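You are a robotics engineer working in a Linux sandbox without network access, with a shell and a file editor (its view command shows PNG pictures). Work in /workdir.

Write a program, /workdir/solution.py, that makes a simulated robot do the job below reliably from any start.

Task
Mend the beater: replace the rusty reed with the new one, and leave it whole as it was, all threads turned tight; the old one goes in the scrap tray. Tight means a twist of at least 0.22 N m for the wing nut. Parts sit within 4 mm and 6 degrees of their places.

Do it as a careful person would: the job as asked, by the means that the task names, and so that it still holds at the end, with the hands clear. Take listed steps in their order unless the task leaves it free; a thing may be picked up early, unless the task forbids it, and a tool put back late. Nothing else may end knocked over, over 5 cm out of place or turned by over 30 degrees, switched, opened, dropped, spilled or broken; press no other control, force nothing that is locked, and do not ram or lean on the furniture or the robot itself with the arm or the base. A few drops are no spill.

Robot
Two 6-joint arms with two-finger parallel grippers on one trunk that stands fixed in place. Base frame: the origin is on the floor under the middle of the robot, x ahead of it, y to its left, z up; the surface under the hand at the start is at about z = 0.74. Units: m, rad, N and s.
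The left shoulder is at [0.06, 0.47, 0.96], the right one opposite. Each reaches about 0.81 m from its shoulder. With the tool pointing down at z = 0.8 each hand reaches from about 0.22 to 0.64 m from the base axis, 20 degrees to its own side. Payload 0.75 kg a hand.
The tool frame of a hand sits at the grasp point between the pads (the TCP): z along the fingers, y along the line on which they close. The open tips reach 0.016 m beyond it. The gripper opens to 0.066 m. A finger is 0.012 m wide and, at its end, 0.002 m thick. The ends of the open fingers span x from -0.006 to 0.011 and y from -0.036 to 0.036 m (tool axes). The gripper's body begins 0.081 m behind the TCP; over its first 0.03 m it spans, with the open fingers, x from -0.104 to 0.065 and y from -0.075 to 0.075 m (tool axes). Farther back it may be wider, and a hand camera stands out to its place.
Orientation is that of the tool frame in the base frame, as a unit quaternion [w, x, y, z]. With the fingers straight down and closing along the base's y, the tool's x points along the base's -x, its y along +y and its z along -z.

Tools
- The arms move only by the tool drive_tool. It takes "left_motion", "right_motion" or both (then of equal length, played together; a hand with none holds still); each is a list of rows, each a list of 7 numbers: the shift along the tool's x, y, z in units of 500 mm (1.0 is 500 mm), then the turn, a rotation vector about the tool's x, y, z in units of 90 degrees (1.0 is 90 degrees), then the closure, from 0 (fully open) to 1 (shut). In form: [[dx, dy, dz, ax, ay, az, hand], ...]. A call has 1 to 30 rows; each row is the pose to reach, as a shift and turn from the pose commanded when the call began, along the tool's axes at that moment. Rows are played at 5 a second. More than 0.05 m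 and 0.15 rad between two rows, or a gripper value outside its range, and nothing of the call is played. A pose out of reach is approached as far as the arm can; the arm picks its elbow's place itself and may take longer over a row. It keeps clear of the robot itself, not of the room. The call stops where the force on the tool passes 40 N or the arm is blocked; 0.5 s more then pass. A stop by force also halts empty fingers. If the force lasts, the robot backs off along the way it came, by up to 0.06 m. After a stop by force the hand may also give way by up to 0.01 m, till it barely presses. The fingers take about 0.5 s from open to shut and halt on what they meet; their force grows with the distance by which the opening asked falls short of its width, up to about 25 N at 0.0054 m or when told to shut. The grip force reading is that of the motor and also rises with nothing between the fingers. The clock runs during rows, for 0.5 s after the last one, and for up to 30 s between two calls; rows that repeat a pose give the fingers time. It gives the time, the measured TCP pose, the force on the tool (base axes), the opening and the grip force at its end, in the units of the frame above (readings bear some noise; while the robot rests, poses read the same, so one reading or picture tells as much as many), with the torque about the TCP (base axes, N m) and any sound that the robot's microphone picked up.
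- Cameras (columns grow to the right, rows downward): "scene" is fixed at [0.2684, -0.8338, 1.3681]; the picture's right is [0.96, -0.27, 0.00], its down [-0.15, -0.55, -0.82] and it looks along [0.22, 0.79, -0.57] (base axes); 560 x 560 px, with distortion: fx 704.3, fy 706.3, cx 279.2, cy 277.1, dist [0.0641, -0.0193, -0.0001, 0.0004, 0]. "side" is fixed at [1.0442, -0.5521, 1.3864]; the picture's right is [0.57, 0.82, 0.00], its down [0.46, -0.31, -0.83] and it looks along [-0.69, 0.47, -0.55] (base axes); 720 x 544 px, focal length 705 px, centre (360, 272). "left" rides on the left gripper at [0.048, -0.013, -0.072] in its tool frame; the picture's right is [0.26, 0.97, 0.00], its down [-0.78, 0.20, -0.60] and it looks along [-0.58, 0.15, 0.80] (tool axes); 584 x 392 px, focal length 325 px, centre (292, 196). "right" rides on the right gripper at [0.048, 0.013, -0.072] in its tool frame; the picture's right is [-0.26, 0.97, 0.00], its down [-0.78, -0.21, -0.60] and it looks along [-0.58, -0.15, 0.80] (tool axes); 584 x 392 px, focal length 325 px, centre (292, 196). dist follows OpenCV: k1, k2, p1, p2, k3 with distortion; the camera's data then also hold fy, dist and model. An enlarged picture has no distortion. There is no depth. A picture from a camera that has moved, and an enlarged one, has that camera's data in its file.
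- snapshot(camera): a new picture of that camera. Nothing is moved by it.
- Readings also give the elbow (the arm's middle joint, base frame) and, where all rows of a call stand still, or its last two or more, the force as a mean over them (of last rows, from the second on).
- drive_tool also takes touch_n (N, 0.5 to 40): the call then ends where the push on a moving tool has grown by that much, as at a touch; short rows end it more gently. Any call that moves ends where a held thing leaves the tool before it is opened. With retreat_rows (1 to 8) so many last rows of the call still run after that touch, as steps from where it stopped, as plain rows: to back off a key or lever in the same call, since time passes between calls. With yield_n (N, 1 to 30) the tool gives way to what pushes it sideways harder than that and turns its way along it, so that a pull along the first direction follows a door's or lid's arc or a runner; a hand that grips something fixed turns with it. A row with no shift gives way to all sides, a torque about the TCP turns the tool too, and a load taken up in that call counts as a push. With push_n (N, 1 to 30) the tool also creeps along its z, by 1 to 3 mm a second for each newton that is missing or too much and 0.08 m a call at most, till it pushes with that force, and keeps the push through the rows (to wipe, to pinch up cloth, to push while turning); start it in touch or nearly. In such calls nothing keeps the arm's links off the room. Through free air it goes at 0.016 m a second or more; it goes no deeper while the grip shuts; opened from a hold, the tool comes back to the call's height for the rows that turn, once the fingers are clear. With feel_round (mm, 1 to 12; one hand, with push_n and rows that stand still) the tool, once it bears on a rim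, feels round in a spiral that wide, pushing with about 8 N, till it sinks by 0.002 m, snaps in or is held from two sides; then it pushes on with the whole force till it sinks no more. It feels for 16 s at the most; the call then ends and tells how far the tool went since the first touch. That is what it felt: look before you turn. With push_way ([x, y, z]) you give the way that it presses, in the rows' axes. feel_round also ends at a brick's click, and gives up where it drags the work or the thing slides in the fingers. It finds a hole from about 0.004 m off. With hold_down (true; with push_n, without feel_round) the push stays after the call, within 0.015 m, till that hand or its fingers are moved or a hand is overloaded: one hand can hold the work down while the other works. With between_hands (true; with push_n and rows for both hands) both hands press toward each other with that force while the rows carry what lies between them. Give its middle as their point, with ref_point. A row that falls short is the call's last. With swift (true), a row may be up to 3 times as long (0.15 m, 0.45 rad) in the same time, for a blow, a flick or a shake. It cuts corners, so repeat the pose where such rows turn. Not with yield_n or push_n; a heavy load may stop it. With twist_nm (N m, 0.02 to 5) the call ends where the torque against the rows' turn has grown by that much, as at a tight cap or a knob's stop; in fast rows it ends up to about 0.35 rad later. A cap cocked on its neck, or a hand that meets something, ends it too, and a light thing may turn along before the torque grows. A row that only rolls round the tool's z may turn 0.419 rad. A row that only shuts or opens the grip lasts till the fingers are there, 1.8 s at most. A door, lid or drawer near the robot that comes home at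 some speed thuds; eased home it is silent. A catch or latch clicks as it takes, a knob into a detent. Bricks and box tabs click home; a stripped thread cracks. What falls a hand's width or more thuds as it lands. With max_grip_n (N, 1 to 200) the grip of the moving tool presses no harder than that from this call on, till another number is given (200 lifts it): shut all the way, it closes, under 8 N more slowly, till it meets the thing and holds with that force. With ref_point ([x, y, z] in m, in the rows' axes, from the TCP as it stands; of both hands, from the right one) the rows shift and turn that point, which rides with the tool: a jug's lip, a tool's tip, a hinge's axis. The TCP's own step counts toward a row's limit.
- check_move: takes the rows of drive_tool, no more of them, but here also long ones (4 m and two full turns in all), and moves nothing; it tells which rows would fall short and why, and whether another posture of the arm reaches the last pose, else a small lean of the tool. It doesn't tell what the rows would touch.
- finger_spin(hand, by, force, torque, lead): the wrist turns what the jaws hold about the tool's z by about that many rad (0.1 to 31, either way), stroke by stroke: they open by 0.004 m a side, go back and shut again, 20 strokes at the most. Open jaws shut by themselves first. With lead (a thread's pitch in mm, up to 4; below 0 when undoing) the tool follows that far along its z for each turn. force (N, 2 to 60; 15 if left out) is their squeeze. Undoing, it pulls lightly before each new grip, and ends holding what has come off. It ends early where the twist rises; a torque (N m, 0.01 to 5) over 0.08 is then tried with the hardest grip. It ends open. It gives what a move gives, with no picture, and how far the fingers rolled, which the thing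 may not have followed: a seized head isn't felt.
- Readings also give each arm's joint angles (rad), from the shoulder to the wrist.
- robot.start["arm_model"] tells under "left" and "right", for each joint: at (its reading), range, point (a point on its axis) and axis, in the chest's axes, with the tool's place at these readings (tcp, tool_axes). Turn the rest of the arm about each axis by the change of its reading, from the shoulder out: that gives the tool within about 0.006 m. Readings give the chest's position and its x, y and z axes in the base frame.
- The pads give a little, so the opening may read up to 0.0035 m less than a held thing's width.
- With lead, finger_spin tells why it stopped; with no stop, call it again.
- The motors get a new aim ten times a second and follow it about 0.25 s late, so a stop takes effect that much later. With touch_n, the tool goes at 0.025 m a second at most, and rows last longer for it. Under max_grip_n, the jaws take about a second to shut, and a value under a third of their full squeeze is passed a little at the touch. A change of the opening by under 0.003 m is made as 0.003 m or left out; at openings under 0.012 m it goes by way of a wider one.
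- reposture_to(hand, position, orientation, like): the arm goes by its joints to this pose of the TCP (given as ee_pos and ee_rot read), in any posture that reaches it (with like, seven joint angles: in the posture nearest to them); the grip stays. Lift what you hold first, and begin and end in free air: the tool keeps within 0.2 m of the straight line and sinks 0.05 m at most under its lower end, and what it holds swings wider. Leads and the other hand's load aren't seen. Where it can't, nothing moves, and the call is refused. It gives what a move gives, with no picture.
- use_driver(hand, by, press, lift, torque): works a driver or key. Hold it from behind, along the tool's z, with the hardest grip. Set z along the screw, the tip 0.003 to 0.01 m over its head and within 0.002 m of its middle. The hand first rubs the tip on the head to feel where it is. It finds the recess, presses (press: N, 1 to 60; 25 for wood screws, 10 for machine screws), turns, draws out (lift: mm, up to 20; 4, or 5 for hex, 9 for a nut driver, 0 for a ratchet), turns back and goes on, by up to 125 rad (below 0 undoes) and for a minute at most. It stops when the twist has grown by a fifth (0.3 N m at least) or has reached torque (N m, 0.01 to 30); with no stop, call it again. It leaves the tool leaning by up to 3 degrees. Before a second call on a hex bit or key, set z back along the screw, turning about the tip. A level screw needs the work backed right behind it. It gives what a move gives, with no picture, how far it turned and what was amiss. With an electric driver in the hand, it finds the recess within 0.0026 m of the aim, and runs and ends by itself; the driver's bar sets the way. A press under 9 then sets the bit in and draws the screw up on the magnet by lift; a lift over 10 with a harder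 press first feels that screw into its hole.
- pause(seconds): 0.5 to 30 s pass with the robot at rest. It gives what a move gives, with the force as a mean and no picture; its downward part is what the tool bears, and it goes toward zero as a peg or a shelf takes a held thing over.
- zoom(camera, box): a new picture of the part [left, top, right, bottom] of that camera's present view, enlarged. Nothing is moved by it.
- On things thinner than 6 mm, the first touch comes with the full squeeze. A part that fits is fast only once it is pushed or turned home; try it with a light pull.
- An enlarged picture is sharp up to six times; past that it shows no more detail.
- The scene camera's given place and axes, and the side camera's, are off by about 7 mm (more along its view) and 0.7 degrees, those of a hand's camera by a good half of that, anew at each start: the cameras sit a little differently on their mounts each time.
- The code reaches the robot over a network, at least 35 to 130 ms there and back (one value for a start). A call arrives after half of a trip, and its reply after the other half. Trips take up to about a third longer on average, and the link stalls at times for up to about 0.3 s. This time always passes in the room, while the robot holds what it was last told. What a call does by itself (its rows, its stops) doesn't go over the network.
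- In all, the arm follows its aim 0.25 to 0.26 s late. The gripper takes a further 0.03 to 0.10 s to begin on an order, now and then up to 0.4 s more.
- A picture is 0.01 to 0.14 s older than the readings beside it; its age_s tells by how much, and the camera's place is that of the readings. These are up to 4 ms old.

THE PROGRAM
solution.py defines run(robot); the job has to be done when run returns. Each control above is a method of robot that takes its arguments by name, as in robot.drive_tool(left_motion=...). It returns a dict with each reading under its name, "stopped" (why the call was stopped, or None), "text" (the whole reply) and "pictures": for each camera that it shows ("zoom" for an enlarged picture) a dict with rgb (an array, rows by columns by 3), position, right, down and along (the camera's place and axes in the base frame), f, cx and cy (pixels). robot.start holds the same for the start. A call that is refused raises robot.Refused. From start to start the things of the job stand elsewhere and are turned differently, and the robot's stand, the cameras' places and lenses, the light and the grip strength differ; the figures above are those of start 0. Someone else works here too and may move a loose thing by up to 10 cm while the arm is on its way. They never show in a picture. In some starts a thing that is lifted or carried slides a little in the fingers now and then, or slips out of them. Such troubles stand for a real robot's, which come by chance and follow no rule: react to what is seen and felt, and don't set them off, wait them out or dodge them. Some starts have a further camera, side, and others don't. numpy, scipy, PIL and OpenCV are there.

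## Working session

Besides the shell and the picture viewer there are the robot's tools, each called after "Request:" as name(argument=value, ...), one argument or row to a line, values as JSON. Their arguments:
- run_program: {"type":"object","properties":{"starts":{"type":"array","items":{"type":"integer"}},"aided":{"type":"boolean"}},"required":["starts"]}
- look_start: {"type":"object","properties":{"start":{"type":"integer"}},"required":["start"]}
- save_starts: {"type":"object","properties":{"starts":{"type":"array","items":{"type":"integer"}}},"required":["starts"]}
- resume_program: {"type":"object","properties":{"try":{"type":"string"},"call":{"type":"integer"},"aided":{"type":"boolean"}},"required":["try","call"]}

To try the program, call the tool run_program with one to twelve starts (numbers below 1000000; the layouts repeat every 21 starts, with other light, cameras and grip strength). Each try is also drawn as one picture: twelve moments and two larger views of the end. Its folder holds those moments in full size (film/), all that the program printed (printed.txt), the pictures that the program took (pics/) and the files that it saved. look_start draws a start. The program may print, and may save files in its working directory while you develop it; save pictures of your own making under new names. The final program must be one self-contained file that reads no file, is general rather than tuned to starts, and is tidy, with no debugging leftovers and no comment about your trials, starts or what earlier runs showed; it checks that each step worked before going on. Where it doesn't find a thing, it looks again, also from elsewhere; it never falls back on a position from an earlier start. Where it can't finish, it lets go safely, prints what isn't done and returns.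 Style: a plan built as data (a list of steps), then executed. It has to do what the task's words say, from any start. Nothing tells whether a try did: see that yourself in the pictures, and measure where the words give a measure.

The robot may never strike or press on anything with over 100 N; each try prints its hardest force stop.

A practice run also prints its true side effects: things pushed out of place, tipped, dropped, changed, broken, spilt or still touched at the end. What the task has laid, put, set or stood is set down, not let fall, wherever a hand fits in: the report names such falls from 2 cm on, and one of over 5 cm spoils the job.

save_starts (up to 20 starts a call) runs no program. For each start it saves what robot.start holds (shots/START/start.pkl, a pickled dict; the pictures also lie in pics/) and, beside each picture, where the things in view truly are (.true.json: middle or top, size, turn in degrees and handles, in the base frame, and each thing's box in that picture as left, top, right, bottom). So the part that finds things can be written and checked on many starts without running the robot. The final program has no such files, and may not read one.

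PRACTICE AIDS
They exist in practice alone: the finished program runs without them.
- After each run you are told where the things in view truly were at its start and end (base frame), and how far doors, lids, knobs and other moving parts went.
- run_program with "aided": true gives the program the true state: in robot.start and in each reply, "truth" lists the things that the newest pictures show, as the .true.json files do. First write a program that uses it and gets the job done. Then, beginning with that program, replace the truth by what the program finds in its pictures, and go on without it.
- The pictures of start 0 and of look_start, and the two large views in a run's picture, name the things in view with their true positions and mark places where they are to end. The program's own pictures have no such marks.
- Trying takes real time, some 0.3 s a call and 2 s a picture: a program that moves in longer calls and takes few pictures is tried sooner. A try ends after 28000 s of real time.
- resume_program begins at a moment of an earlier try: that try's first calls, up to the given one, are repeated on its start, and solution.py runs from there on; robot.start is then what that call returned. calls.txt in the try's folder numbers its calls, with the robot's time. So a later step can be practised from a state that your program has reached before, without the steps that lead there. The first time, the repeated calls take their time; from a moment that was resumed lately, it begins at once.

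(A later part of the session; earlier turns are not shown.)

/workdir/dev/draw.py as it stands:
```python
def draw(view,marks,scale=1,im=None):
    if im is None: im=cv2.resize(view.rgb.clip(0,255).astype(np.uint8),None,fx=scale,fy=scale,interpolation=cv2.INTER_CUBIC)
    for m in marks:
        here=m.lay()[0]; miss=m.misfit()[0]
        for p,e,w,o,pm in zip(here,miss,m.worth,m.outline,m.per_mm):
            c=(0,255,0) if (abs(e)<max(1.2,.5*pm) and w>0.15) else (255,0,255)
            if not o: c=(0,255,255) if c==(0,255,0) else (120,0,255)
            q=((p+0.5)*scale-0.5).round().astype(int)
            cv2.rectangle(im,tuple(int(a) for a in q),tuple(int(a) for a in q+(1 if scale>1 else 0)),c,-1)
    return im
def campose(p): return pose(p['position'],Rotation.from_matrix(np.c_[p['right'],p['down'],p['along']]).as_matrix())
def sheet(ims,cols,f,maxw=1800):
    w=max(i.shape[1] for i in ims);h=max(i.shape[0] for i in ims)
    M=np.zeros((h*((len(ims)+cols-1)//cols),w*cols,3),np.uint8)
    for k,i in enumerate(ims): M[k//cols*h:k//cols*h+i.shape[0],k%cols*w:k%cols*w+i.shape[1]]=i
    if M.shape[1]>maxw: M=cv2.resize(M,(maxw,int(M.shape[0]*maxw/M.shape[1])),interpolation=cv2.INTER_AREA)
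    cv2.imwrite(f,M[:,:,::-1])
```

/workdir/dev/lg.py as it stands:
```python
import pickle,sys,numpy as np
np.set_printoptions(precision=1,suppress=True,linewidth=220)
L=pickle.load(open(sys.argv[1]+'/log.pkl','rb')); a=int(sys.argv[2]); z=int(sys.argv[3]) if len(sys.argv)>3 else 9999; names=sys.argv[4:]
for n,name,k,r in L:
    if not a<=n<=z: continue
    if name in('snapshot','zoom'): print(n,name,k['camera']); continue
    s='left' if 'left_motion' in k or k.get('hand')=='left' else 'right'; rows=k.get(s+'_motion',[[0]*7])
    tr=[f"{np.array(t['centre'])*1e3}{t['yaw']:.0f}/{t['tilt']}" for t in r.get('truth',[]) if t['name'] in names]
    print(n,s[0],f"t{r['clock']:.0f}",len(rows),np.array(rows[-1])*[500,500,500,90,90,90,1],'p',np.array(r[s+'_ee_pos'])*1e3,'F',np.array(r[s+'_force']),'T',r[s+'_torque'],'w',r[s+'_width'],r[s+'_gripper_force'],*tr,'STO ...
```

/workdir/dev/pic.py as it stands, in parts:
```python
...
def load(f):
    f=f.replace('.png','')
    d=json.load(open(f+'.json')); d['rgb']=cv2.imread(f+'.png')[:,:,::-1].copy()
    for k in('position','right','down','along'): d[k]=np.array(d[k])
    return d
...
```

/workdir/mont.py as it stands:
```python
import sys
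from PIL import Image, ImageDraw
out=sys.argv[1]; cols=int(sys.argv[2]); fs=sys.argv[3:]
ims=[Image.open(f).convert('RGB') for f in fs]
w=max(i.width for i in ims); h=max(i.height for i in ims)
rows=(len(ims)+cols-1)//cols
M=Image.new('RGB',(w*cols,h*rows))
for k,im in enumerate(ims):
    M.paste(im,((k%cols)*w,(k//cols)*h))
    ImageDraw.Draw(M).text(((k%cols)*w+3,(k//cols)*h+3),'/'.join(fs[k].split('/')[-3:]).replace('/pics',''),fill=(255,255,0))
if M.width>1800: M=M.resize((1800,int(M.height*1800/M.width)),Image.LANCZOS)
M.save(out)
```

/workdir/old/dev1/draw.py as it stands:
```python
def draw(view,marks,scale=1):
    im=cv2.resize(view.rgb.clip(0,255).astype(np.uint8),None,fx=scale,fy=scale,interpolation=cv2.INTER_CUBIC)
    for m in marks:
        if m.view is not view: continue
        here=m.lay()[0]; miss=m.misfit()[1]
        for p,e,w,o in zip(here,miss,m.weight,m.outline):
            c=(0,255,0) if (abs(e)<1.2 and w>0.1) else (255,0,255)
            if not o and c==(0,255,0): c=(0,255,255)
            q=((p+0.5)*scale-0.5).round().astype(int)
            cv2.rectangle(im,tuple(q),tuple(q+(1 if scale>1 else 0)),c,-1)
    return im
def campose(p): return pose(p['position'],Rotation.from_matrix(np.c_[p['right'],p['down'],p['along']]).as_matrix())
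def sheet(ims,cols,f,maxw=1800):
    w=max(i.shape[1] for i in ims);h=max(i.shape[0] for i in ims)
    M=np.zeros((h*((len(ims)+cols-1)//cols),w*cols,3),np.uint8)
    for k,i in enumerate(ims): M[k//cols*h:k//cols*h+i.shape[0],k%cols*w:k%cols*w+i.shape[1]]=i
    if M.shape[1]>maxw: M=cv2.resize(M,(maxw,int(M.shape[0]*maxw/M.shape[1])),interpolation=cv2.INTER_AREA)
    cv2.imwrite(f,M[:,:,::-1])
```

Request:
run_program(
  starts=[6,19,1],
  aided=true,
)

```text
start 6: the program ran to its end; ended at 465 s after 218 calls; force stops 0; side effects: none; picture: runs/010_start6/film.png
truly, at the start (base frame, m): new reed middle [0.47, -0.188, 0.795], turned -10.0 degrees; reed cap middle [0.41, 0.045, 0.863], turned -90.0 degrees; wing nut middle [0.41, 0.174, 0.885], turned -90.0 degrees; wing nut middle [0.41, -0.084, 0.885], turned -90.0 degrees; rusty reed middle [0.41, 0.045, 0.815], turned -90.0 degrees; scrap top [0.425, 0.321, 0.744], turned -101.0 degrees; loom beater middle [0.41, 0.045, 0.813], turned -90.0 degrees; reed block middle [0.47, -0.188, 0.754], turned -100.0 degrees; scrap tray middle [0.425, 0.321, 0.752], turned -101.0 degrees; beater leaflet middle [0.72, -0.021, 0.873], turned -87.0 degrees; wick pin middle [0.491, 0.491, 0.811], turned -90.0 degrees
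truly, at the end (base frame, m): new reed middle [0.467, -0.188, 0.795], turned -10.0 degrees; reed cap middle [0.303, 0.045, 0.752], turned -91.0 degrees; wing nut middle [0.349, 0.233, 0.75], turned 179.0 degrees; wing nut middle [0.275, -0.127, 0.75], turned 0.0 degrees; rusty reed middle [0.432, 0.333, 0.75], turned -11.0 degrees; scrap top [0.425, 0.321, 0.744], turned -101.0 degrees; reed block middle [0.469, -0.189, 0.754], turned -100.0 degrees; loom beater middle [0.409, 0.044, 0.813], turned -91.0 degrees; beater leaflet middle [0.72, -0.021, 0.873], turned -87.0 degrees; wick pin middle [0.491, 0.491, 0.811], turned -90.0 degrees; wick pin middle [0.491, 0.539, 0.811], turned -90.0 degrees; star knob middle [0.39, 0.48, 0.75], turned -90.0 degrees; scrap tray middle [0.425, 0.321, 0.752], turned -101.0 degrees; star knob middle [0.39, 0.55, 0.75], turned -90.0 degrees; wick bar middle [0.27, 0.585, 0.746], turned -90.0 degrees; pin block middle [0.49, 0.515, 0.762], turned -90.0 degrees
[0] find the beater call 0 t 0
[1] find the new reed call 25 t 66
[2] find the scrap tray call 31 t 80
[3] bring the beater within reach call 37 t 89
[4] take off the right nut call 37 t 89
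[5] take off the left nut call 102 t 231
[6] take off the cap call 168 t 371
[7] lay the rusty reed in the tray call 187 t 404
[8] set the new reed in the frame call 205 t 443
   STOP 218 drive_tool stopped in row 6 (right hand): the held thing left the tool; the commanded pose is now the measured one
fit_reed:1620 > take_for_frame:1616 > lift_out:1376 > raise_load:1379 > check:1033 Trouble: the right arm was stopped: stopped in row 6 (right hand): the held thing left the tool; the commanded pose is now the measured one

start 19: the program ran to its end; ended at 421 s after 184 calls; force stops 0; side effects: rd cap on the floor; rd beater was pushed out of place; picture: runs/010_start19/film.png
truly, at the start (base frame, m): new reed middle [0.408, -0.256, 0.795], turned 4.0 degrees; reed cap middle [0.46, -0.055, 0.863], turned -90.0 degrees; wing nut middle [0.46, 0.074, 0.885], turned -90.0 degrees; wing nut middle [0.46, -0.184, 0.885], turned -90.0 degrees; rusty reed middle [0.46, -0.055, 0.815], turned -90.0 degrees; scrap top [0.432, 0.236, 0.744], turned -92.0 degrees; loom beater middle [0.46, -0.055, 0.813], turned -90.0 degrees; reed block middle [0.408, -0.256, 0.754], turned -86.0 degrees; scrap tray middle [0.432, 0.236, 0.752], turned -92.0 degrees; beater leaflet middle [0.713, -0.068, 0.873], turned -93.0 degrees
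truly, at the end (base frame, m): new reed middle [0.408, -0.256, 0.795], turned 4.0 degrees; reed cap middle [0.179, -0.088, 0.171], turned -112.0 degrees; wing nut middle [0.247, 0.187, 0.75], turned -91.0 degrees; wing nut middle [0.458, -0.13, 0.75], turned -90.0 degrees; rusty reed middle [0.368, -0.001, 0.815], turned -90.0 degrees; scrap top [0.432, 0.236, 0.744], turned -92.0 degrees; loom beater middle [0.369, -0.001, 0.813], turned -90.0 degrees; scrap tray middle [0.432, 0.236, 0.752], turned -92.0 degrees; reed block middle [0.408, -0.256, 0.754], turned -86.0 degrees; beater leaflet middle [0.713, -0.068, 0.873], turned -93.0 degrees
[0] find the beater call 0 t 0
[1] find the new reed call 24 t 61
[2] find the scrap tray call 30 t 74
[3] bring the beater within reach call 36 t 115
[4] take off the right nut call 50 t 140
[5] take off the left nut call 106 t 261
[6] take off the cap call 168 t 395
   STOP 184 drive_tool stopped in row 5 (left hand): the held thing left the tool; the commanded pose is now the measured one
remove_cap:1506 > lay:1402 > travel:1029 > check:1033 Trouble: the left arm was stopped: stopped in row 5 (left hand): the held thing left the tool; the commanded pose is now the measured one

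start 1: the program ran to its end; ended at 495 s after 213 calls; force stops 0; side effects: rd beater was pushed out of place; picture: runs/010_start1/film.png
truly, at the start (base frame, m): new reed middle [0.469, -0.307, 0.795], turned -4.0 degrees; reed cap middle [0.51, -0.105, 0.863], turned -90.0 degrees; wing nut middle [0.51, 0.024, 0.885], turned -90.0 degrees; wing nut middle [0.51, -0.234, 0.885], turned -90.0 degrees; rusty reed middle [0.51, -0.105, 0.815], turned -90.0 degrees; scrap top [0.49, 0.18, 0.744], turned -104.0 degrees; scrap tray middle [0.49, 0.18, 0.752], turned -104.0 degrees; reed block middle [0.469, -0.307, 0.754], turned -94.0 degrees; loom beater middle [0.51, -0.105, 0.813], turned -90.0 degrees
truly, at the end (base frame, m): new reed middle [0.471, -0.269, 0.762], turned -4.0 degrees; reed cap middle [0.453, -0.062, 0.752], turned -101.0 degrees; wing nut middle [0.302, 0.143, 0.75], turned -90.0 degrees; wing nut middle [0.459, -0.19, 0.752], turned -115.0 degrees; rusty reed middle [0.495, 0.193, 0.75], turned -14.0 degrees; scrap top [0.49, 0.18, 0.744], turned -104.0 degrees; reed block middle [0.469, -0.309, 0.754], turned -94.0 degrees; loom beater middle [0.354, -0.043, 0.813], turned -101.0 degrees; beater leaflet middle [0.792, -0.123, 0.873], turned -90.0 degrees; wick pin middle [0.591, 0.389, 0.811], turned -90.0 degrees; wick pin middle [0.591, 0.341, 0.811], turned -90.0 degrees; star knob middle [0.49, 0.33, 0.75], turned -90.0 degrees; mould base middle [0.485, 0.575, 0.806], turned -90.0 degrees
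[0] find the beater call 0 t 0
[1] find the new reed call 24 t 84
[2] find the scrap tray call 30 t 97
[3] bring the beater within reach call 38 t 126
[4] take off the right nut call 54 t 155
[5] take off the left nut call 108 t 278
[6] take off the cap call 161 t 398
[7] lay the rusty reed in the tray call 178 t 428
[8] set the new reed in the frame call 202 t 477
   STOP 213 drive_tool stopped in row 8 (right hand): the held thing left the tool; the commanded pose is now the measured one
fit_reed:1620 > take_for_frame:1616 > lift_out:1376 > raise_load:1379 > check:1033 Trouble: the right arm was stopped: stopped in row 8 (right hand): the held thing left the tool; the commanded pose is now the measured one
```

```bash
cd /workdir; python dev/lg.py runs/010_start6 206 220 'new reed' | cut -c1-200; python dev/lg.py runs/010_start1 204 220 'new reed' | cut -c1-200;  python dev/lg.py runs/010_start19 174 220 'reed cap' | cut -c1-200; python mont.py /tmp/m.png 3 $(ls runs/010_start6/see*.jpg | tail -3) $(ls runs/010_start1/see*.jpg | tail -3)  $(ls runs/010_start19/see*.jpg | tail -3)
```

```text
206 l t446 12 [ 127.5  126.9 -235.8   22.7   -7.9   34.3    0. ] p [ 297.   383.5 1099.8] F [ 3.2 -0.9  0. ] T [-0.02, -0.25, 0.02] w 0.0655 0.0 [ 470. -188.  795.]-10/0  
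207 r t450 16 [-224.4   28.2  224.5   15.4  -14.3   57.2    0.2] p [ 448.  -182.1  913.4] F [-4.7 -6.9 -0.1] T [-0.06, 0.14, -0.08] w 0.0528 0.0 [ 470. -188.  795.]-10/0  
208 snapshot right
209 r t453 5 [24.8 -1.8 46.8 -0.1 -0.2 -0.8  0.4] p [ 448.8 -180.4  867.6] F [2.  2.3 2.5] T [-0.12, 0.17, -0.17] w 0.0398 0.0 [ 470. -188.  795.]-10/0  
210 snapshot right
211 r t456 6 [11.6 -1.8 24.6  0.2  0.4  0.1  0.4] p [ 447.  -181.2  838.6] F [-2.  -1.5  2.2] T [-0.17, 0.12, -0.09] w 0.0398 0.0 [ 470. -188.  795.]-10/0  
212 snapshot right
213 r t458 2 [-1.6  0.6 -0.  -0.2 -0.5  0.4  0.4] p [ 448.4 -180.8  839.1] F [-1.2 -0.3  1.6] T [-0.12, 0.16, -0.14] w 0.0398 0.1 [ 470. -188.  795.]-10/0  
214 r t459 2 [ 0.   0.   0.  -0.  -0.  -0.7  0.4] p [ 449.1 -180.1  839. ] F [1.  1.4 2.2] T [-0.12, 0.1, -0.15] w 0.0398 0.0 [ 470. -188.  795.]-10/0  
215 r t460 2 [ 1.5 -0.6 -1.5  0.8 -0.4  0.   0.4] p [ 449.5 -182.1  839.8] F [ 1.5 -0.1  1.8] T [0.22, -0.01, 0.06] w 0.0398 0.1 [ 470. -188.  795.]-10/0  
216 r t461 2 [ 1.2  1.3 -0.6 -0.1 -0.  -0.   0.4] p [ 448.1 -180.4  839.6] F [1.5 0.7 1.3] T [0.23, 0.0, 0.07] w 0.0398 0.0 [ 470. -188.  795.]-10/0  
217 r t463 4 [0. 0. 0. 0. 0. 0. 1.] p [ 447.9 -180.4  839.5] F [-0.3  1.   2.9] T [0.14, -0.04, -0.02] w 0.0114 24.9 [ 469. -188.  795.]-10/0  
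218 r t465 8 [-27.1   3.3 -49.1  -1.5  -1.1   0.7   1. ] p [ 445.8 -180.5  871. ] F [-3.  -2.9 -1. ] T [0.16, -0.11, 0.11] w 0.0039 0.0 [ 467. -188.  795.]-10/0 STOP 
204 r t483 10 [-149.3  -74.6  212.4    2.9    8.6   51.8    0.2] p [ 475.5 -309.   918. ] F [-8.5 -3.1  0.1] T [-0.01, 0.25, -0.04] w 0.0557 0.1 [ 469. -307.  795.]-4/0  
205 snapshot right
206 r t485 5 [ 6.2  5.9 57.6 -0.5  0.4 -0.7  0.4] p [ 474.3 -304.9  864.2] F [-0.1  0.5  3.8] T [-0.17, 0.14, 0.01] w 0.0396 0.0 [ 469. -307.  795.]-4/0  
207 snapshot right
208 r t488 6 [-0.6 -1.6 24.7  0.3 -0.2 -0.9  0.4] p [ 475.  -305.1  839.1] F [0.9 1.  2.5] T [0.0, 0.2, -0.03] w 0.0396 0.1 [ 469. -307.  795.]-4/0  
209 snapshot right
210 r t490 2 [-0.3 -0.9  0.1  0.   0.   0.9  0.4] p [ 474.3 -305.4  837.8] F [2.3 1.4 1.9] T [-0.02, 0.23, -0.03] w 0.0396 0.1 [ 469. -307.  795.]-4/0  
211 r t491 2 [ -3.9  -0.3 -13.6  -0.4  -1.7  -0.7   0.4] p [ 474.3 -306.2  839.7] F [ 6.6  2.7 -4.6] T [0.14, -0.14, -0.04] w 0.0396 0.0 [ 469. -307.  795.]-4/0  
212 r t492 4 [0. 0. 0. 0. 0. 0. 1.] p [ 474.5 -306.8  840.3] F [ 5.4  2.7 -0.5] T [0.11, -0.05, -0.05] w 0.0114 27.5 [ 469. -308.  795.]-4/1  
213 r t495 8 [ -4.6  -3.4 -43.9   0.2  -0.5   0.5   1. ] p [ 475.4 -308.8  881.3] F [-1.6 -0.1 -0.6] T [-0.03, -0.09, 0.03] w 0.0033 0.0 [ 471. -269.  762.]-4/112 STOP 
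174 snapshot left
175 l t408 2 [ 0.7  1.8 -0.  -0.5  0.2 -0.5  0.2] p [372.1   4.8 866.5] F [ 0.4 -0.3  3.6] T [0.13, 0.15, -0.03] w 0.0558 0.0 [368.   0. 863.]-90/0  
176 l t409 2 [ -4.    2.5 -17.   -1.2  -1.3  -0.    0.2] p [372.    5.6 869.1] F [  9.2 -12.4  -1.2] T [0.11, 0.18, 0.0] w 0.0558 0.1 [368.   0. 863.]-90/0  
177 l t410 2 [-1.   0.8 -0.  -0.2 -0.3  0.8  0.2] p [372.    5.5 869.3] F [ 2.9 -2.5 -3.3] T [-0.09, -0.12, -0.03] w 0.0558 0.1 [368.   0. 863.]-90/0  
178 l t411 2 [-0.9  0.8 -0.  -0.2 -0.3 -0.9  0.2] p [373.    4.1 871.4] F [ 0.1 -0.8 -1.7] T [0.1, 0.14, 0.01] w 0.0558 0.1 [368.   0. 863.]-90/0  
179 l t412 2 [ 0.7 -0.3  2.1 -0.  -0.   0.8  0.2] p [373.8   3.4 868.5] F [  7.6 -11.3  -0.1] T [0.16, 0.16, 0.05] w 0.0558 0.0 [368.   0. 863.]-90/0  
180 l t413 2 [ 2.  -1.6 -0.   0.4  0.6 -0.8  0.2] p [372.3   5.8 868.5] F [ 1.9 -2.2 -3. ] T [-0.16, -0.17, -0.02] w 0.0558 0.1 [368.   0. 863.]-90/0  
181 l t415 4 [0.  0.  0.  0.  0.  0.  0.6] p [372.9   6.3 869.2] F [-0.3 -0.1 -0.1] T [-0.14, -0.19, -0.04] w 0.0337 29.2 [368.   0. 863.]-90/0  
182 l t417 10 [ -8.8   4.8 -53.7  -0.5  -0.5  -0.5   0.6] p [374.3   5.2 916.4] F [ 1.5 -1.8 -4.9] T [-0.17, -0.07, 0.0] w 0.0337 29.3 [368.   0. 910.]-90/0  
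183 snapshot left
184 l t421 12 [  25.7 -117.7  139.     1.2    0.3    2.1    0.6] p [285.    6.3 923.7] F [ 1.5 -2.8  1. ] T [0.18, 0.08, -0.03] w 0.0248 0.1 [173. -92. 174.]-110/87 STOP 
```

View /tmp/m.png

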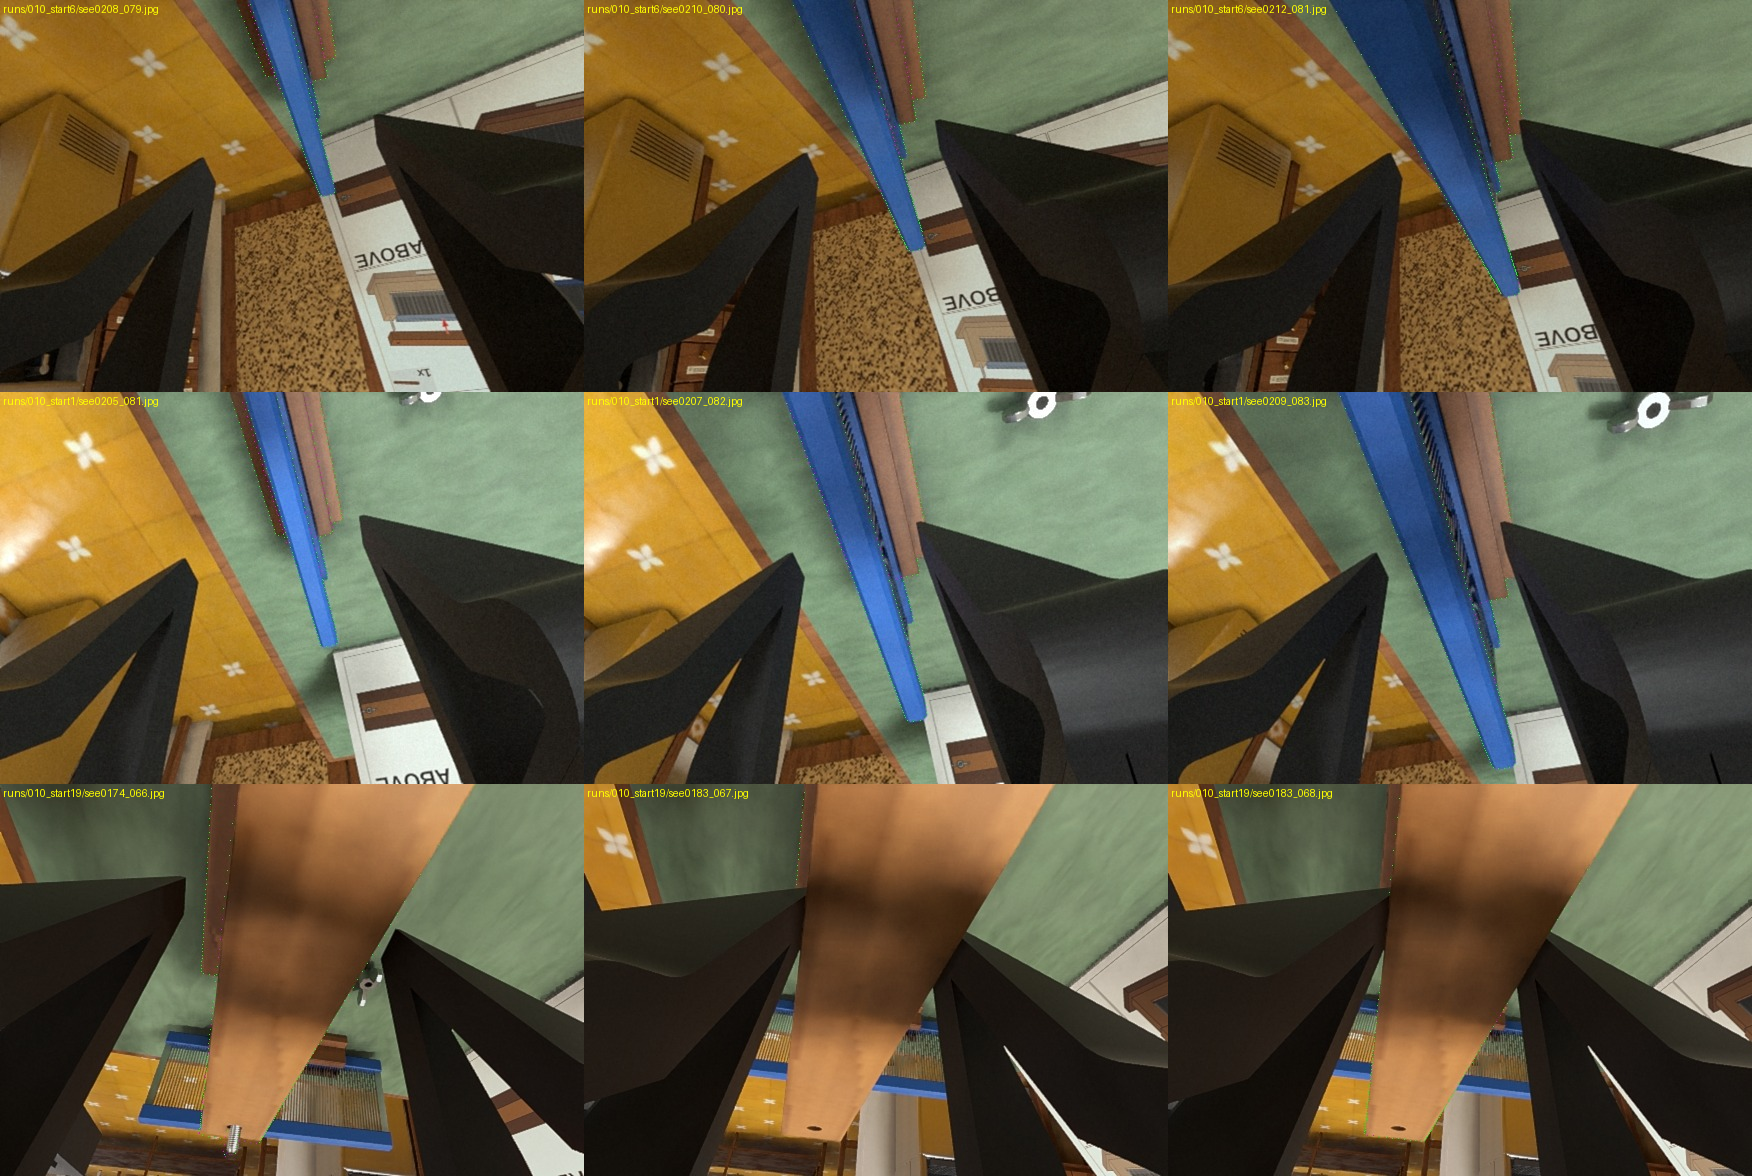

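```bash
cd /workdir && python - <<'E'
import pickle
for s,n in((19,184),(6,218),(1,213)):
    L=pickle.load(open(f'runs/010_start{s}/log.pkl','rb')); r=[e for e in L if e[0]==n][0][3]
    print([l for l in r['text'].split('\n') if not l.startswith(('left','right','chest','truth'))][:8], [k for k in r if not k.startswith(('left','right','chest'))])
E
cat > solution.py <<'E'
import numpy as np
def run(robot):
    for i in range(14):
        r=robot.drive_tool(right_motion=[[-0.0016*2,0.0004,-0.003*2,0,0,0,0.955]])
        t=[t for t in r['truth'] if t['name']=='new reed']
        print(i,r['clock'],r['right_ee_pos'],r['right_width'],r['right_force'],[(x['centre'],x['tilt']) for x in t],r['stopped'])
        if r['stopped']: break
E
```

```text
['clock: 420.8', 'heard: thud, thud', 'stopped in row 5 (left hand): the held thing left the tool; the commanded pose is now the measured one'] ['stopped', 'text', 'clock', 'heard', 'stopped in row 5 (left hand)', 'truth', 'real']
['clock: 464.9', 'stopped in row 6 (right hand): the held thing left the tool; the commanded pose is now the measured one'] ['stopped', 'text', 'clock', 'stopped in row 6 (right hand)', 'truth', 'real']
['clock: 494.9', 'stopped in row 8 (right hand): the held thing left the tool; the commanded pose is now the measured one'] ['stopped', 'text', 'clock', 'stopped in row 8 (right hand)', 'truth', 'real']
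```

Request:
resume_program(
  try="010_start6",
  call=217,
  aided=true,
)

```text
start 6: the program ran to its end; ended at 475 s after 14 calls; force stops 0; side effects: rd new is still touched; picture: runs/011_start6/film.png
truly, at the start (base frame, m): new reed middle [0.47, -0.188, 0.795], turned -10.0 degrees; reed cap middle [0.41, 0.045, 0.863], turned -90.0 degrees; wing nut middle [0.41, 0.174, 0.885], turned -90.0 degrees; wing nut middle [0.41, -0.084, 0.885], turned -90.0 degrees; rusty reed middle [0.41, 0.045, 0.815], turned -90.0 degrees; scrap top [0.425, 0.321, 0.744], turned -101.0 degrees; loom beater middle [0.41, 0.045, 0.813], turned -90.0 degrees; reed block middle [0.47, -0.188, 0.754], turned -100.0 degrees; scrap tray middle [0.425, 0.321, 0.752], turned -101.0 degrees; beater leaflet middle [0.72, -0.021, 0.873], turned -87.0 degrees; wick pin middle [0.491, 0.491, 0.811], turned -90.0 degrees
truly, at the end (base frame, m): new reed middle [0.463, -0.189, 0.817], turned -9.0 degrees; reed cap middle [0.303, 0.045, 0.752], turned -91.0 degrees; wing nut middle [0.349, 0.233, 0.75], turned 179.0 degrees; wing nut middle [0.275, -0.127, 0.75], turned 0.0 degrees; rusty reed middle [0.432, 0.333, 0.75], turned -11.0 degrees; scrap top [0.425, 0.321, 0.744], turned -101.0 degrees; reed block middle [0.466, -0.193, 0.754], turned -100.0 degrees; loom beater middle [0.409, 0.044, 0.813], turned -91.0 degrees; beater leaflet middle [0.72, -0.021, 0.873], turned -87.0 degrees; wick pin middle [0.491, 0.491, 0.811], turned -90.0 degrees; wick pin middle [0.491, 0.539, 0.811], turned -90.0 degrees; star knob middle [0.39, 0.48, 0.75], turned -90.0 degrees; scrap tray middle [0.425, 0.321, 0.752], turned -101.0 degrees; star knob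 middle [0.39, 0.55, 0.75], turned -90.0 degrees; wick bar middle [0.27, 0.585, 0.746], turned -90.0 degrees; pin block middle [0.49, 0.515, 0.762], turned -90.0 degrees
0 463.6 [0.4471, -0.1807, 0.8395] 0.0114 [-0.3, -1.0, -0.5] [([0.469, -0.188, 0.795], 0)] None
1 464.6 [0.4465, -0.1817, 0.8395] 0.0114 [0.7, 0.3, -2.6] [([0.468, -0.189, 0.795], 0)] None
2 465.4 [0.4454, -0.1826, 0.8397] 0.0114 [4.1, 2.7, -4.8] [([0.467, -0.19, 0.795], 1)] None
3 466.2 [0.444, -0.1835, 0.8396] 0.0114 [1.4, 0.2, -6.1] [([0.465, -0.191, 0.795], 1)] None
4 467.1 [0.4432, -0.1837, 0.8408] 0.0114 [0.2, -0.2, -7.9] [([0.464, -0.191, 0.796], 1)] None
5 467.9 [0.4429, -0.1838, 0.8435] 0.0114 [-0.6, 0.1, -7.9] [([0.464, -0.192, 0.799], 1)] None
6 468.7 [0.444, -0.1829, 0.8493] 0.0125 [-0.5, -1.3, -6.1] [([0.463, -0.191, 0.795], 2)] None
7 469.6 [0.4438, -0.1829, 0.8501] 0.0114 [-0.3, -0.9, -6.9] [([0.462, -0.191, 0.796], 2)] None
8 470.4 [0.4436, -0.1829, 0.8526] 0.0114 [0.0, -0.1, -7.5] [([0.462, -0.191, 0.798], 2)] None
9 471.2 [0.4435, -0.1832, 0.8564] 0.0114 [-0.4, -0.3, -7.6] [([0.462, -0.192, 0.802], 2)] None
10 472.1 [0.4439, -0.1825, 0.86] 0.0114 [0.2, -0.7, -7.9] [([0.462, -0.191, 0.806], 2)] None
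11 472.9 [0.4438, -0.1821, 0.8641] 0.0114 [-0.1, -0.9, -8.1] [([0.462, -0.19, 0.81], 2)] None
12 473.7 [0.4439, -0.1818, 0.8675] 0.0114 [0.2, -1.0, -6.2] [([0.462, -0.19, 0.813], 2)] None
13 474.6 [0.4442, -0.1812, 0.8711] 0.0114 [-1.2, -0.2, -6.9] [([0.463, -0.189, 0.817], 2)] None
```

```bash
cd /workdir && ls && ls src dev runs && wc -l src/*.py && cat build.py
```

```text
build.py
dev
mont.py
old
pics
runs
shots
solution.py
src
start0
summ.py
dev:
calib1.py
calib2.py
draw.py
e1.py
e2.py
e3.py
e4.py
env.py
go.py
harness.py
layouts.pkl
lg.py
mock.py
pic.py
replay.py
shapefit.py
xlib.py

runs:
003_start0
004_start18
005_start18
005_start6
006_start18
007_start18
008_start1
008_start10
008_start19
008_start6
009_start1
009_start10
009_start19
009_start6
010_start1
010_start19
010_start6
011_start6

src:
a_geom.py
b_shapes.py
c_belief.py
d_vision.py
e_arm.py
f_bench.py
g_moves.py
h_plans.py
i_job.py
z_run.py
   89 src/a_geom.py
  101 src/b_shapes.py
   99 src/c_belief.py
  270 src/d_vision.py
  258 src/e_arm.py
  153 src/f_bench.py
  125 src/g_moves.py
  173 src/h_plans.py
  355 src/i_job.py
   12 src/z_run.py
 1635 total
import sys,glob,base64,re,os
src=''.join(open(f).read() for f in sorted(glob.glob('/workdir/src/*.py')))
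if len(sys.argv)>1:
    src+=open('/workdir/dev/harness.py').read()+open('/workdir/dev/draw.py').read()
    if len(sys.argv)>2:
        src+='STATE=%r\n'%base64.b64encode(open(sys.argv[2],'rb').read()).decode()
        src+='N0=%s\n'%re.findall(r'_(\d+)\.pkl',sys.argv[2])[0]
    else: src+='STATE=None\nN0=0\n'
    src+='LAST=%s\n'%os.environ.get('LAST','99')
    src+=open('/workdir/dev/'+sys.argv[1]).read()
open('/workdir/solution.py','w').write(src); compile(src,'s','exec'); print(len(src.splitlines()),'lines')
```

```bash
cd /workdir && cat src/a_geom.py src/b_shapes.py src/c_belief.py
```

```text
import functools
import itertools

import cv2
import numpy as np
from scipy.linalg import block_diag
from scipy.spatial import ConvexHull
from scipy.spatial.transform import Rotation

MM = 1e-3
DEG = np.pi / 180
X, Y, Z = np.eye(3)


class Trouble(Exception):
    """A step did not work."""


# ---------------------------------------------------------------- poses

def turn(vector):
    return cv2.Rodrigues(np.array(vector, float))[0]


def turn_of(matrix):
    return Rotation.from_matrix(matrix[:3, :3]).as_rotvec()


def pose(place=(0, 0, 0), axes=None):
    result = np.eye(4)
    result[:3, 3] = place
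    if axes is not None:
        result[:3, :3] = axes
    return result


def turned(vector):
    return pose(axes=turn(vector))


def flat(x, y, z, yaw):
    return pose((x, y, z), turn(Z * yaw))


def inv(p):
    return pose(-p[:3, :3].T @ p[:3, 3], p[:3, :3].T)


def at(p, points):
    return np.asarray(points, float) @ p[:3, :3].T + p[:3, 3]


def nudged(p, step):
    """The pose shifted by step[:3] and turned about its own origin by step[3:] (outer axes)."""
    return pose(p[:3, 3] + step[:3], turn(step[3:]) @ p[:3, :3])


def gap(a, b):
    """The step that takes pose a to pose b."""
    return np.r_[b[:3, 3] - a[:3, 3], turn_of(b[:3, :3] @ a[:3, :3].T)]


def raised(p, height):
    return pose(Z * height) @ p


def yaw_of(p):
    return np.arctan2(p[1, 0], p[0, 0])


def tilt_of(p):
    return np.arccos(np.clip(p[2, 2], -1, 1))


def wrapped(angle, period=2 * np.pi):
    return (angle + period / 2) % period - period / 2


def norm(v):
    return float(np.linalg.norm(v))


def unit(v):
    return v / np.maximum(np.linalg.norm(v, axis=-1, keepdims=True), 1e-12)


def doubts(across=0.0, up=0.0, tilt=0.0, yaw=0.0):
    """Standard deviations of a pose, from mm and degrees."""
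    return np.array([across * MM, across * MM, up * MM, tilt * DEG, tilt * DEG, yaw * DEG])


# ---------------------------------------------------------------- shapes

class Part:
    """A convex piece: its planes, dots along its edges and, if it has a colour to be known by, those edges."""

    def __init__(self, corners, colour=None, rounding=0.0):
        self.corners = np.asarray(corners, float) * MM
        self.colour, self.rounding = colour, rounding * MM
        hull = ConvexHull(self.corners)
        self.planes = np.unique(hull.equations.round(6), axis=0)
        edges = []
        for i, others in enumerate(hull.neighbors):
            for j in others:
                n1, n2 = hull.equations[i, :3], hull.equations[j, :3]
                if i < j and n1 @ n2 < 0.999:
                    a, b = set(hull.simplices[i]) & set(hull.simplices[j])
                    edges.append([self.corners[a], self.corners[b], n1, n2])
        self.edges = np.reshape(edges if colour else [], (-1, 4, 3))
        dots = np.concatenate([np.linspace(a, b, min(int(norm(b - a) / 0.018), 20) + 2) for a, b, _, _ in edges])
        self.dots = dots[np.unique((dots / 0.004).round(), axis=0, return_index=True)[1]]


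class Solids:
    """Shapes at their poses, gathered to measure the room round them."""

    def __init__(self, solids):
        parts = [(part, where, back) for shape, where in solids for back in [inv(where)] for part in shape]
        self.planes = np.concatenate([part.planes @ back for part, _, back in parts])
        self.firsts = np.cumsum([0] + [len(part.planes) for part, _, _ in parts[:-1]])
        self.dots = np.concatenate([at(where, part.dots) for part, where, _ in parts])

    def distance(self, points):
        heights = self.planes[:, :3] @ points.T + self.planes[:, 3:]
        return np.maximum.reduceat(heights, self.firsts).min(initial=0.1)

    def room(self, other):
        """At least so far apart are the two; below zero they overlap."""
        near = np.all((other.dots > self.dots.min(axis=0) - 0.04) & (other.dots < self.dots.max(axis=0) + 0.04), axis=1)
        return min(other.distance(self.dots), self.distance(other.dots[near]))


def box(xs, ys, zs, colour=None, rounding=0.0):
    """A box from its spans in mm; a single number stands for plus and minus that much."""
    spans = [(-s, s) if np.isscalar(s) else s for s in (xs, ys, zs)]
    return Part(list(itertools.product(*spans)), colour, rounding)


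def rod(radius, y, zs, colour):
    angles = np.linspace(0, 2 * np.pi, 20, endpoint=False)
    return Part([(radius * np.cos(a), y + radius * np.sin(a), z) for a in angles for z in zs], colour)


def bar(low, high, colour):
    """One of a reed's two long bars, with its chamfers."""
    outline = [(6, low + 2), (6, high - 2), (4, high), (4, low)]
    return Part([(s * x, y, z) for x, z in outline for s in (-1, 1) for y in (-114, 114)], colour)


def reed_shape(colour):
    return [bar(0, 14, colour), bar(76, 90, colour), box(2, 112, (14, 76))]


def wing(side):
    outline = [(6, 3), (11.7, 3), (20, 11.5), (20, 18.1), (17.3, 20.9), (12.1, 20.9), (6, 11.7)]
    return Part([(x, side * y, z) for y, z in outline for x in (-1.9, 1.9)], "metal", 0.4)


def leaflet(foot, ys):
    return Part([(foot + x, y, z) for x, z in ((0, 0), (195, 275), (350, 275), (350, 0)) for y in ys])


def finger(side):
    """A finger in the tool's frame, with the hand shut."""
    def blade(*sections):
        return [(x, side * y, z) for xs, ys, z in sections for x in xs for y in ys]
    tip, middle = ((-1.4, 8.6), (-0.4, 1.1), 15.4), ((-15.2, 16.4), (3.2, 18.9), -25)
    return [Part(blade(tip, middle), "dark"), Part(blade(middle, ((-24, 26), (3, 27), -42), ((-24, 26), (3, 27), -70)))]


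# The things of the job have their origin under their middle, y along their length and z up.
FRAME = [box(45, 150.2, (0, 16.3), "wood", 1.8),
         box(17, 116, (16, 42.5), "wood", 0.6),
         box(17, (116, 142), (16, 111), "wood", 0.8),
         box(17, (-142, -116), (16, 111), "wood", 0.8),
         rod(3, 129, (111, 147), "metal"), rod(3, -129, (111, 147), "metal")]
CAP = [box(17, 146, (0, 24), "wood", 0.5)]
NUT = [rod(7.3, 0, (0, 11), "metal"), wing(1), wing(-1)]
BLOCK = [box(28, 70, (0, 10), "wood", 1), box(18.5, 70, (10, 28), "wood", 0.6)]
TRAY = [box(62.5, 135, (0, 25), "grey", 1)]

PALM = [box(25, 76, (-100, -72)), box(45, 38, (-215, -81)), box((-105, 66), 26, (-150, -81)),
        box((30, 68), 34, (-100, -62))]
LINKS = {1: [box((-35, 85), 45, (0, 335))], 2: [box(35, 40, (-30, 325))]}

# Room that the arms leave alone, from the table's top: the table and the robot's own stand, and,
# from where the beater is found, the leaflets that lean back behind it and the other work beyond the tray.
FURNITURE = [box((100, 1200), 1000, (-100, 0)), box((-250, 175), 620, (0, 97)), box((-250, -70), 70, (0, 800))]
NEIGHBOURS = [leaflet(105, (-400, 175)), leaflet(180, (175, 900)),
              box((-100, 300), (437, 900), (0, 140)), box((-260, 300), (415, 900), (0, 25))]


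# ---------------------------------------------------------------- what is known, and how well

class Belief:
    """One Gaussian over the errors of all poses: arms, cameras and things."""

    def __init__(self):
        self.things, self.cov = [], np.zeros((0, 0))

    def add(self, thing, doubt):
        thing.slot = slice(len(self.cov), len(self.cov) + len(doubt))
        self.cov = block_diag(self.cov, np.diag(np.square(doubt)))
        self.things.append(thing)

    def state(self):
        return [thing.value for thing in self.things], self.cov.copy()

    def restore(self, state, step=None):
        """Go back to an earlier state, and on from it by a step."""
        for thing, value in zip(self.things, state[0]):
            thing.value = value if step is None else thing.stepped(value, step[thing.slot])
        self.cov = state[1].copy()

    def measure(self, rates, change, doubt):
        """Take in that what changes with the errors at these rates has to change by so much."""
        gain = self.cov @ rates.T @ np.linalg.inv(rates @ self.cov @ rates.T + np.diag(np.square(doubt) + 1e-14))
        self.restore((self.state()[0], self.cov - gain @ rates @ self.cov), gain @ change)


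class Thing:
    """A shape at an uncertain pose (its value) on the parent that carries it."""

    def __init__(self, belief, name, shape=(), parent=None, value=np.eye(4), doubt=np.zeros(6)):
        self.belief, self.name, self.shape, self.parent, self.value = belief, name, shape, parent, value
        self.found = True
        belief.add(self, doubt)

    stepped = staticmethod(nudged)

    @property
    def pose(self):
        return self.parent.pose @ self.value if self.parent else self.value

    def own_rates(self):
        axes = self.parent.pose[:3, :3] if self.parent else np.eye(3)
        return np.block([[axes, np.cross(self.pose[:3, 3], axes.T).T], [0 * axes, axes]])

    def rates(self):
        """How it shifts (taken at the base's origin) and turns with each error."""
        rates = self.parent.rates() if self.parent else np.zeros((6, len(self.belief.cov)))
        rates[:, self.slot] = self.own_rates()
        return rates

    def rates_from(self, other):
        """The same as seen from another thing, with the shift taken at its own origin."""
        rates = self.rates() - other.rates()
        rates[:3] -= np.cross(self.pose[:3, 3], rates[3:].T).T
        return rates

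    def spread_from(self, other):
        rates = self.rates_from(other)
        return np.sqrt(np.abs(np.diag(rates @ self.belief.cov @ rates.T)))

    def hang_on(self, parent):
        """From now on it rides with this parent."""
        rates, value = self.rates(), inv(parent.pose) @ self.pose
        self.parent, self.value = parent, value
        change = np.eye(len(self.belief.cov))
        change[self.slot] = np.linalg.solve(self.own_rates(), rates - parent.rates())
        self.belief.cov = change @ self.belief.cov @ change.T

    def loosen(self, doubt, pivot=None):
        """It may have shifted and turned by so much, about its origin or a point of its parent."""
        root = np.diag(doubt)
        if pivot is not None:
            root[:3] += np.cross(root[3:].T, self.value[:3, 3] - pivot).T
        self.belief.cov[self.slot, self.slot] += root @ root.T

    def loosen_along_z(self, doubt):
        shift = np.r_[self.value[:3, 2] * doubt, 0, 0, 0]
        self.belief.cov[self.slot, self.slot] += np.outer(shift, shift)

    def place(self, value, doubt, parent=None):
        """Forget where it was: it is now at this pose on its parent."""
        self.parent, self.value = parent or self.parent, value
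        self.belief.cov[self.slot] = self.belief.cov[:, self.slot] = 0
        self.loosen(doubt)

    def pin(self, value, doubt):
        """Take it as measured that it is at this pose on its parent; inf leaves a direction open."""
        known = np.isfinite(doubt)
        self.belief.measure(np.eye(len(self.belief.cov))[self.slot][known], gap(self.value, value)[known], doubt[known])

    def solids(self):
        return [(self.shape, self.pose)] if self.shape and self.found else []

    def rides_on(self, other):
        return self is other or bool(self.parent and self.parent.rides_on(other))
```

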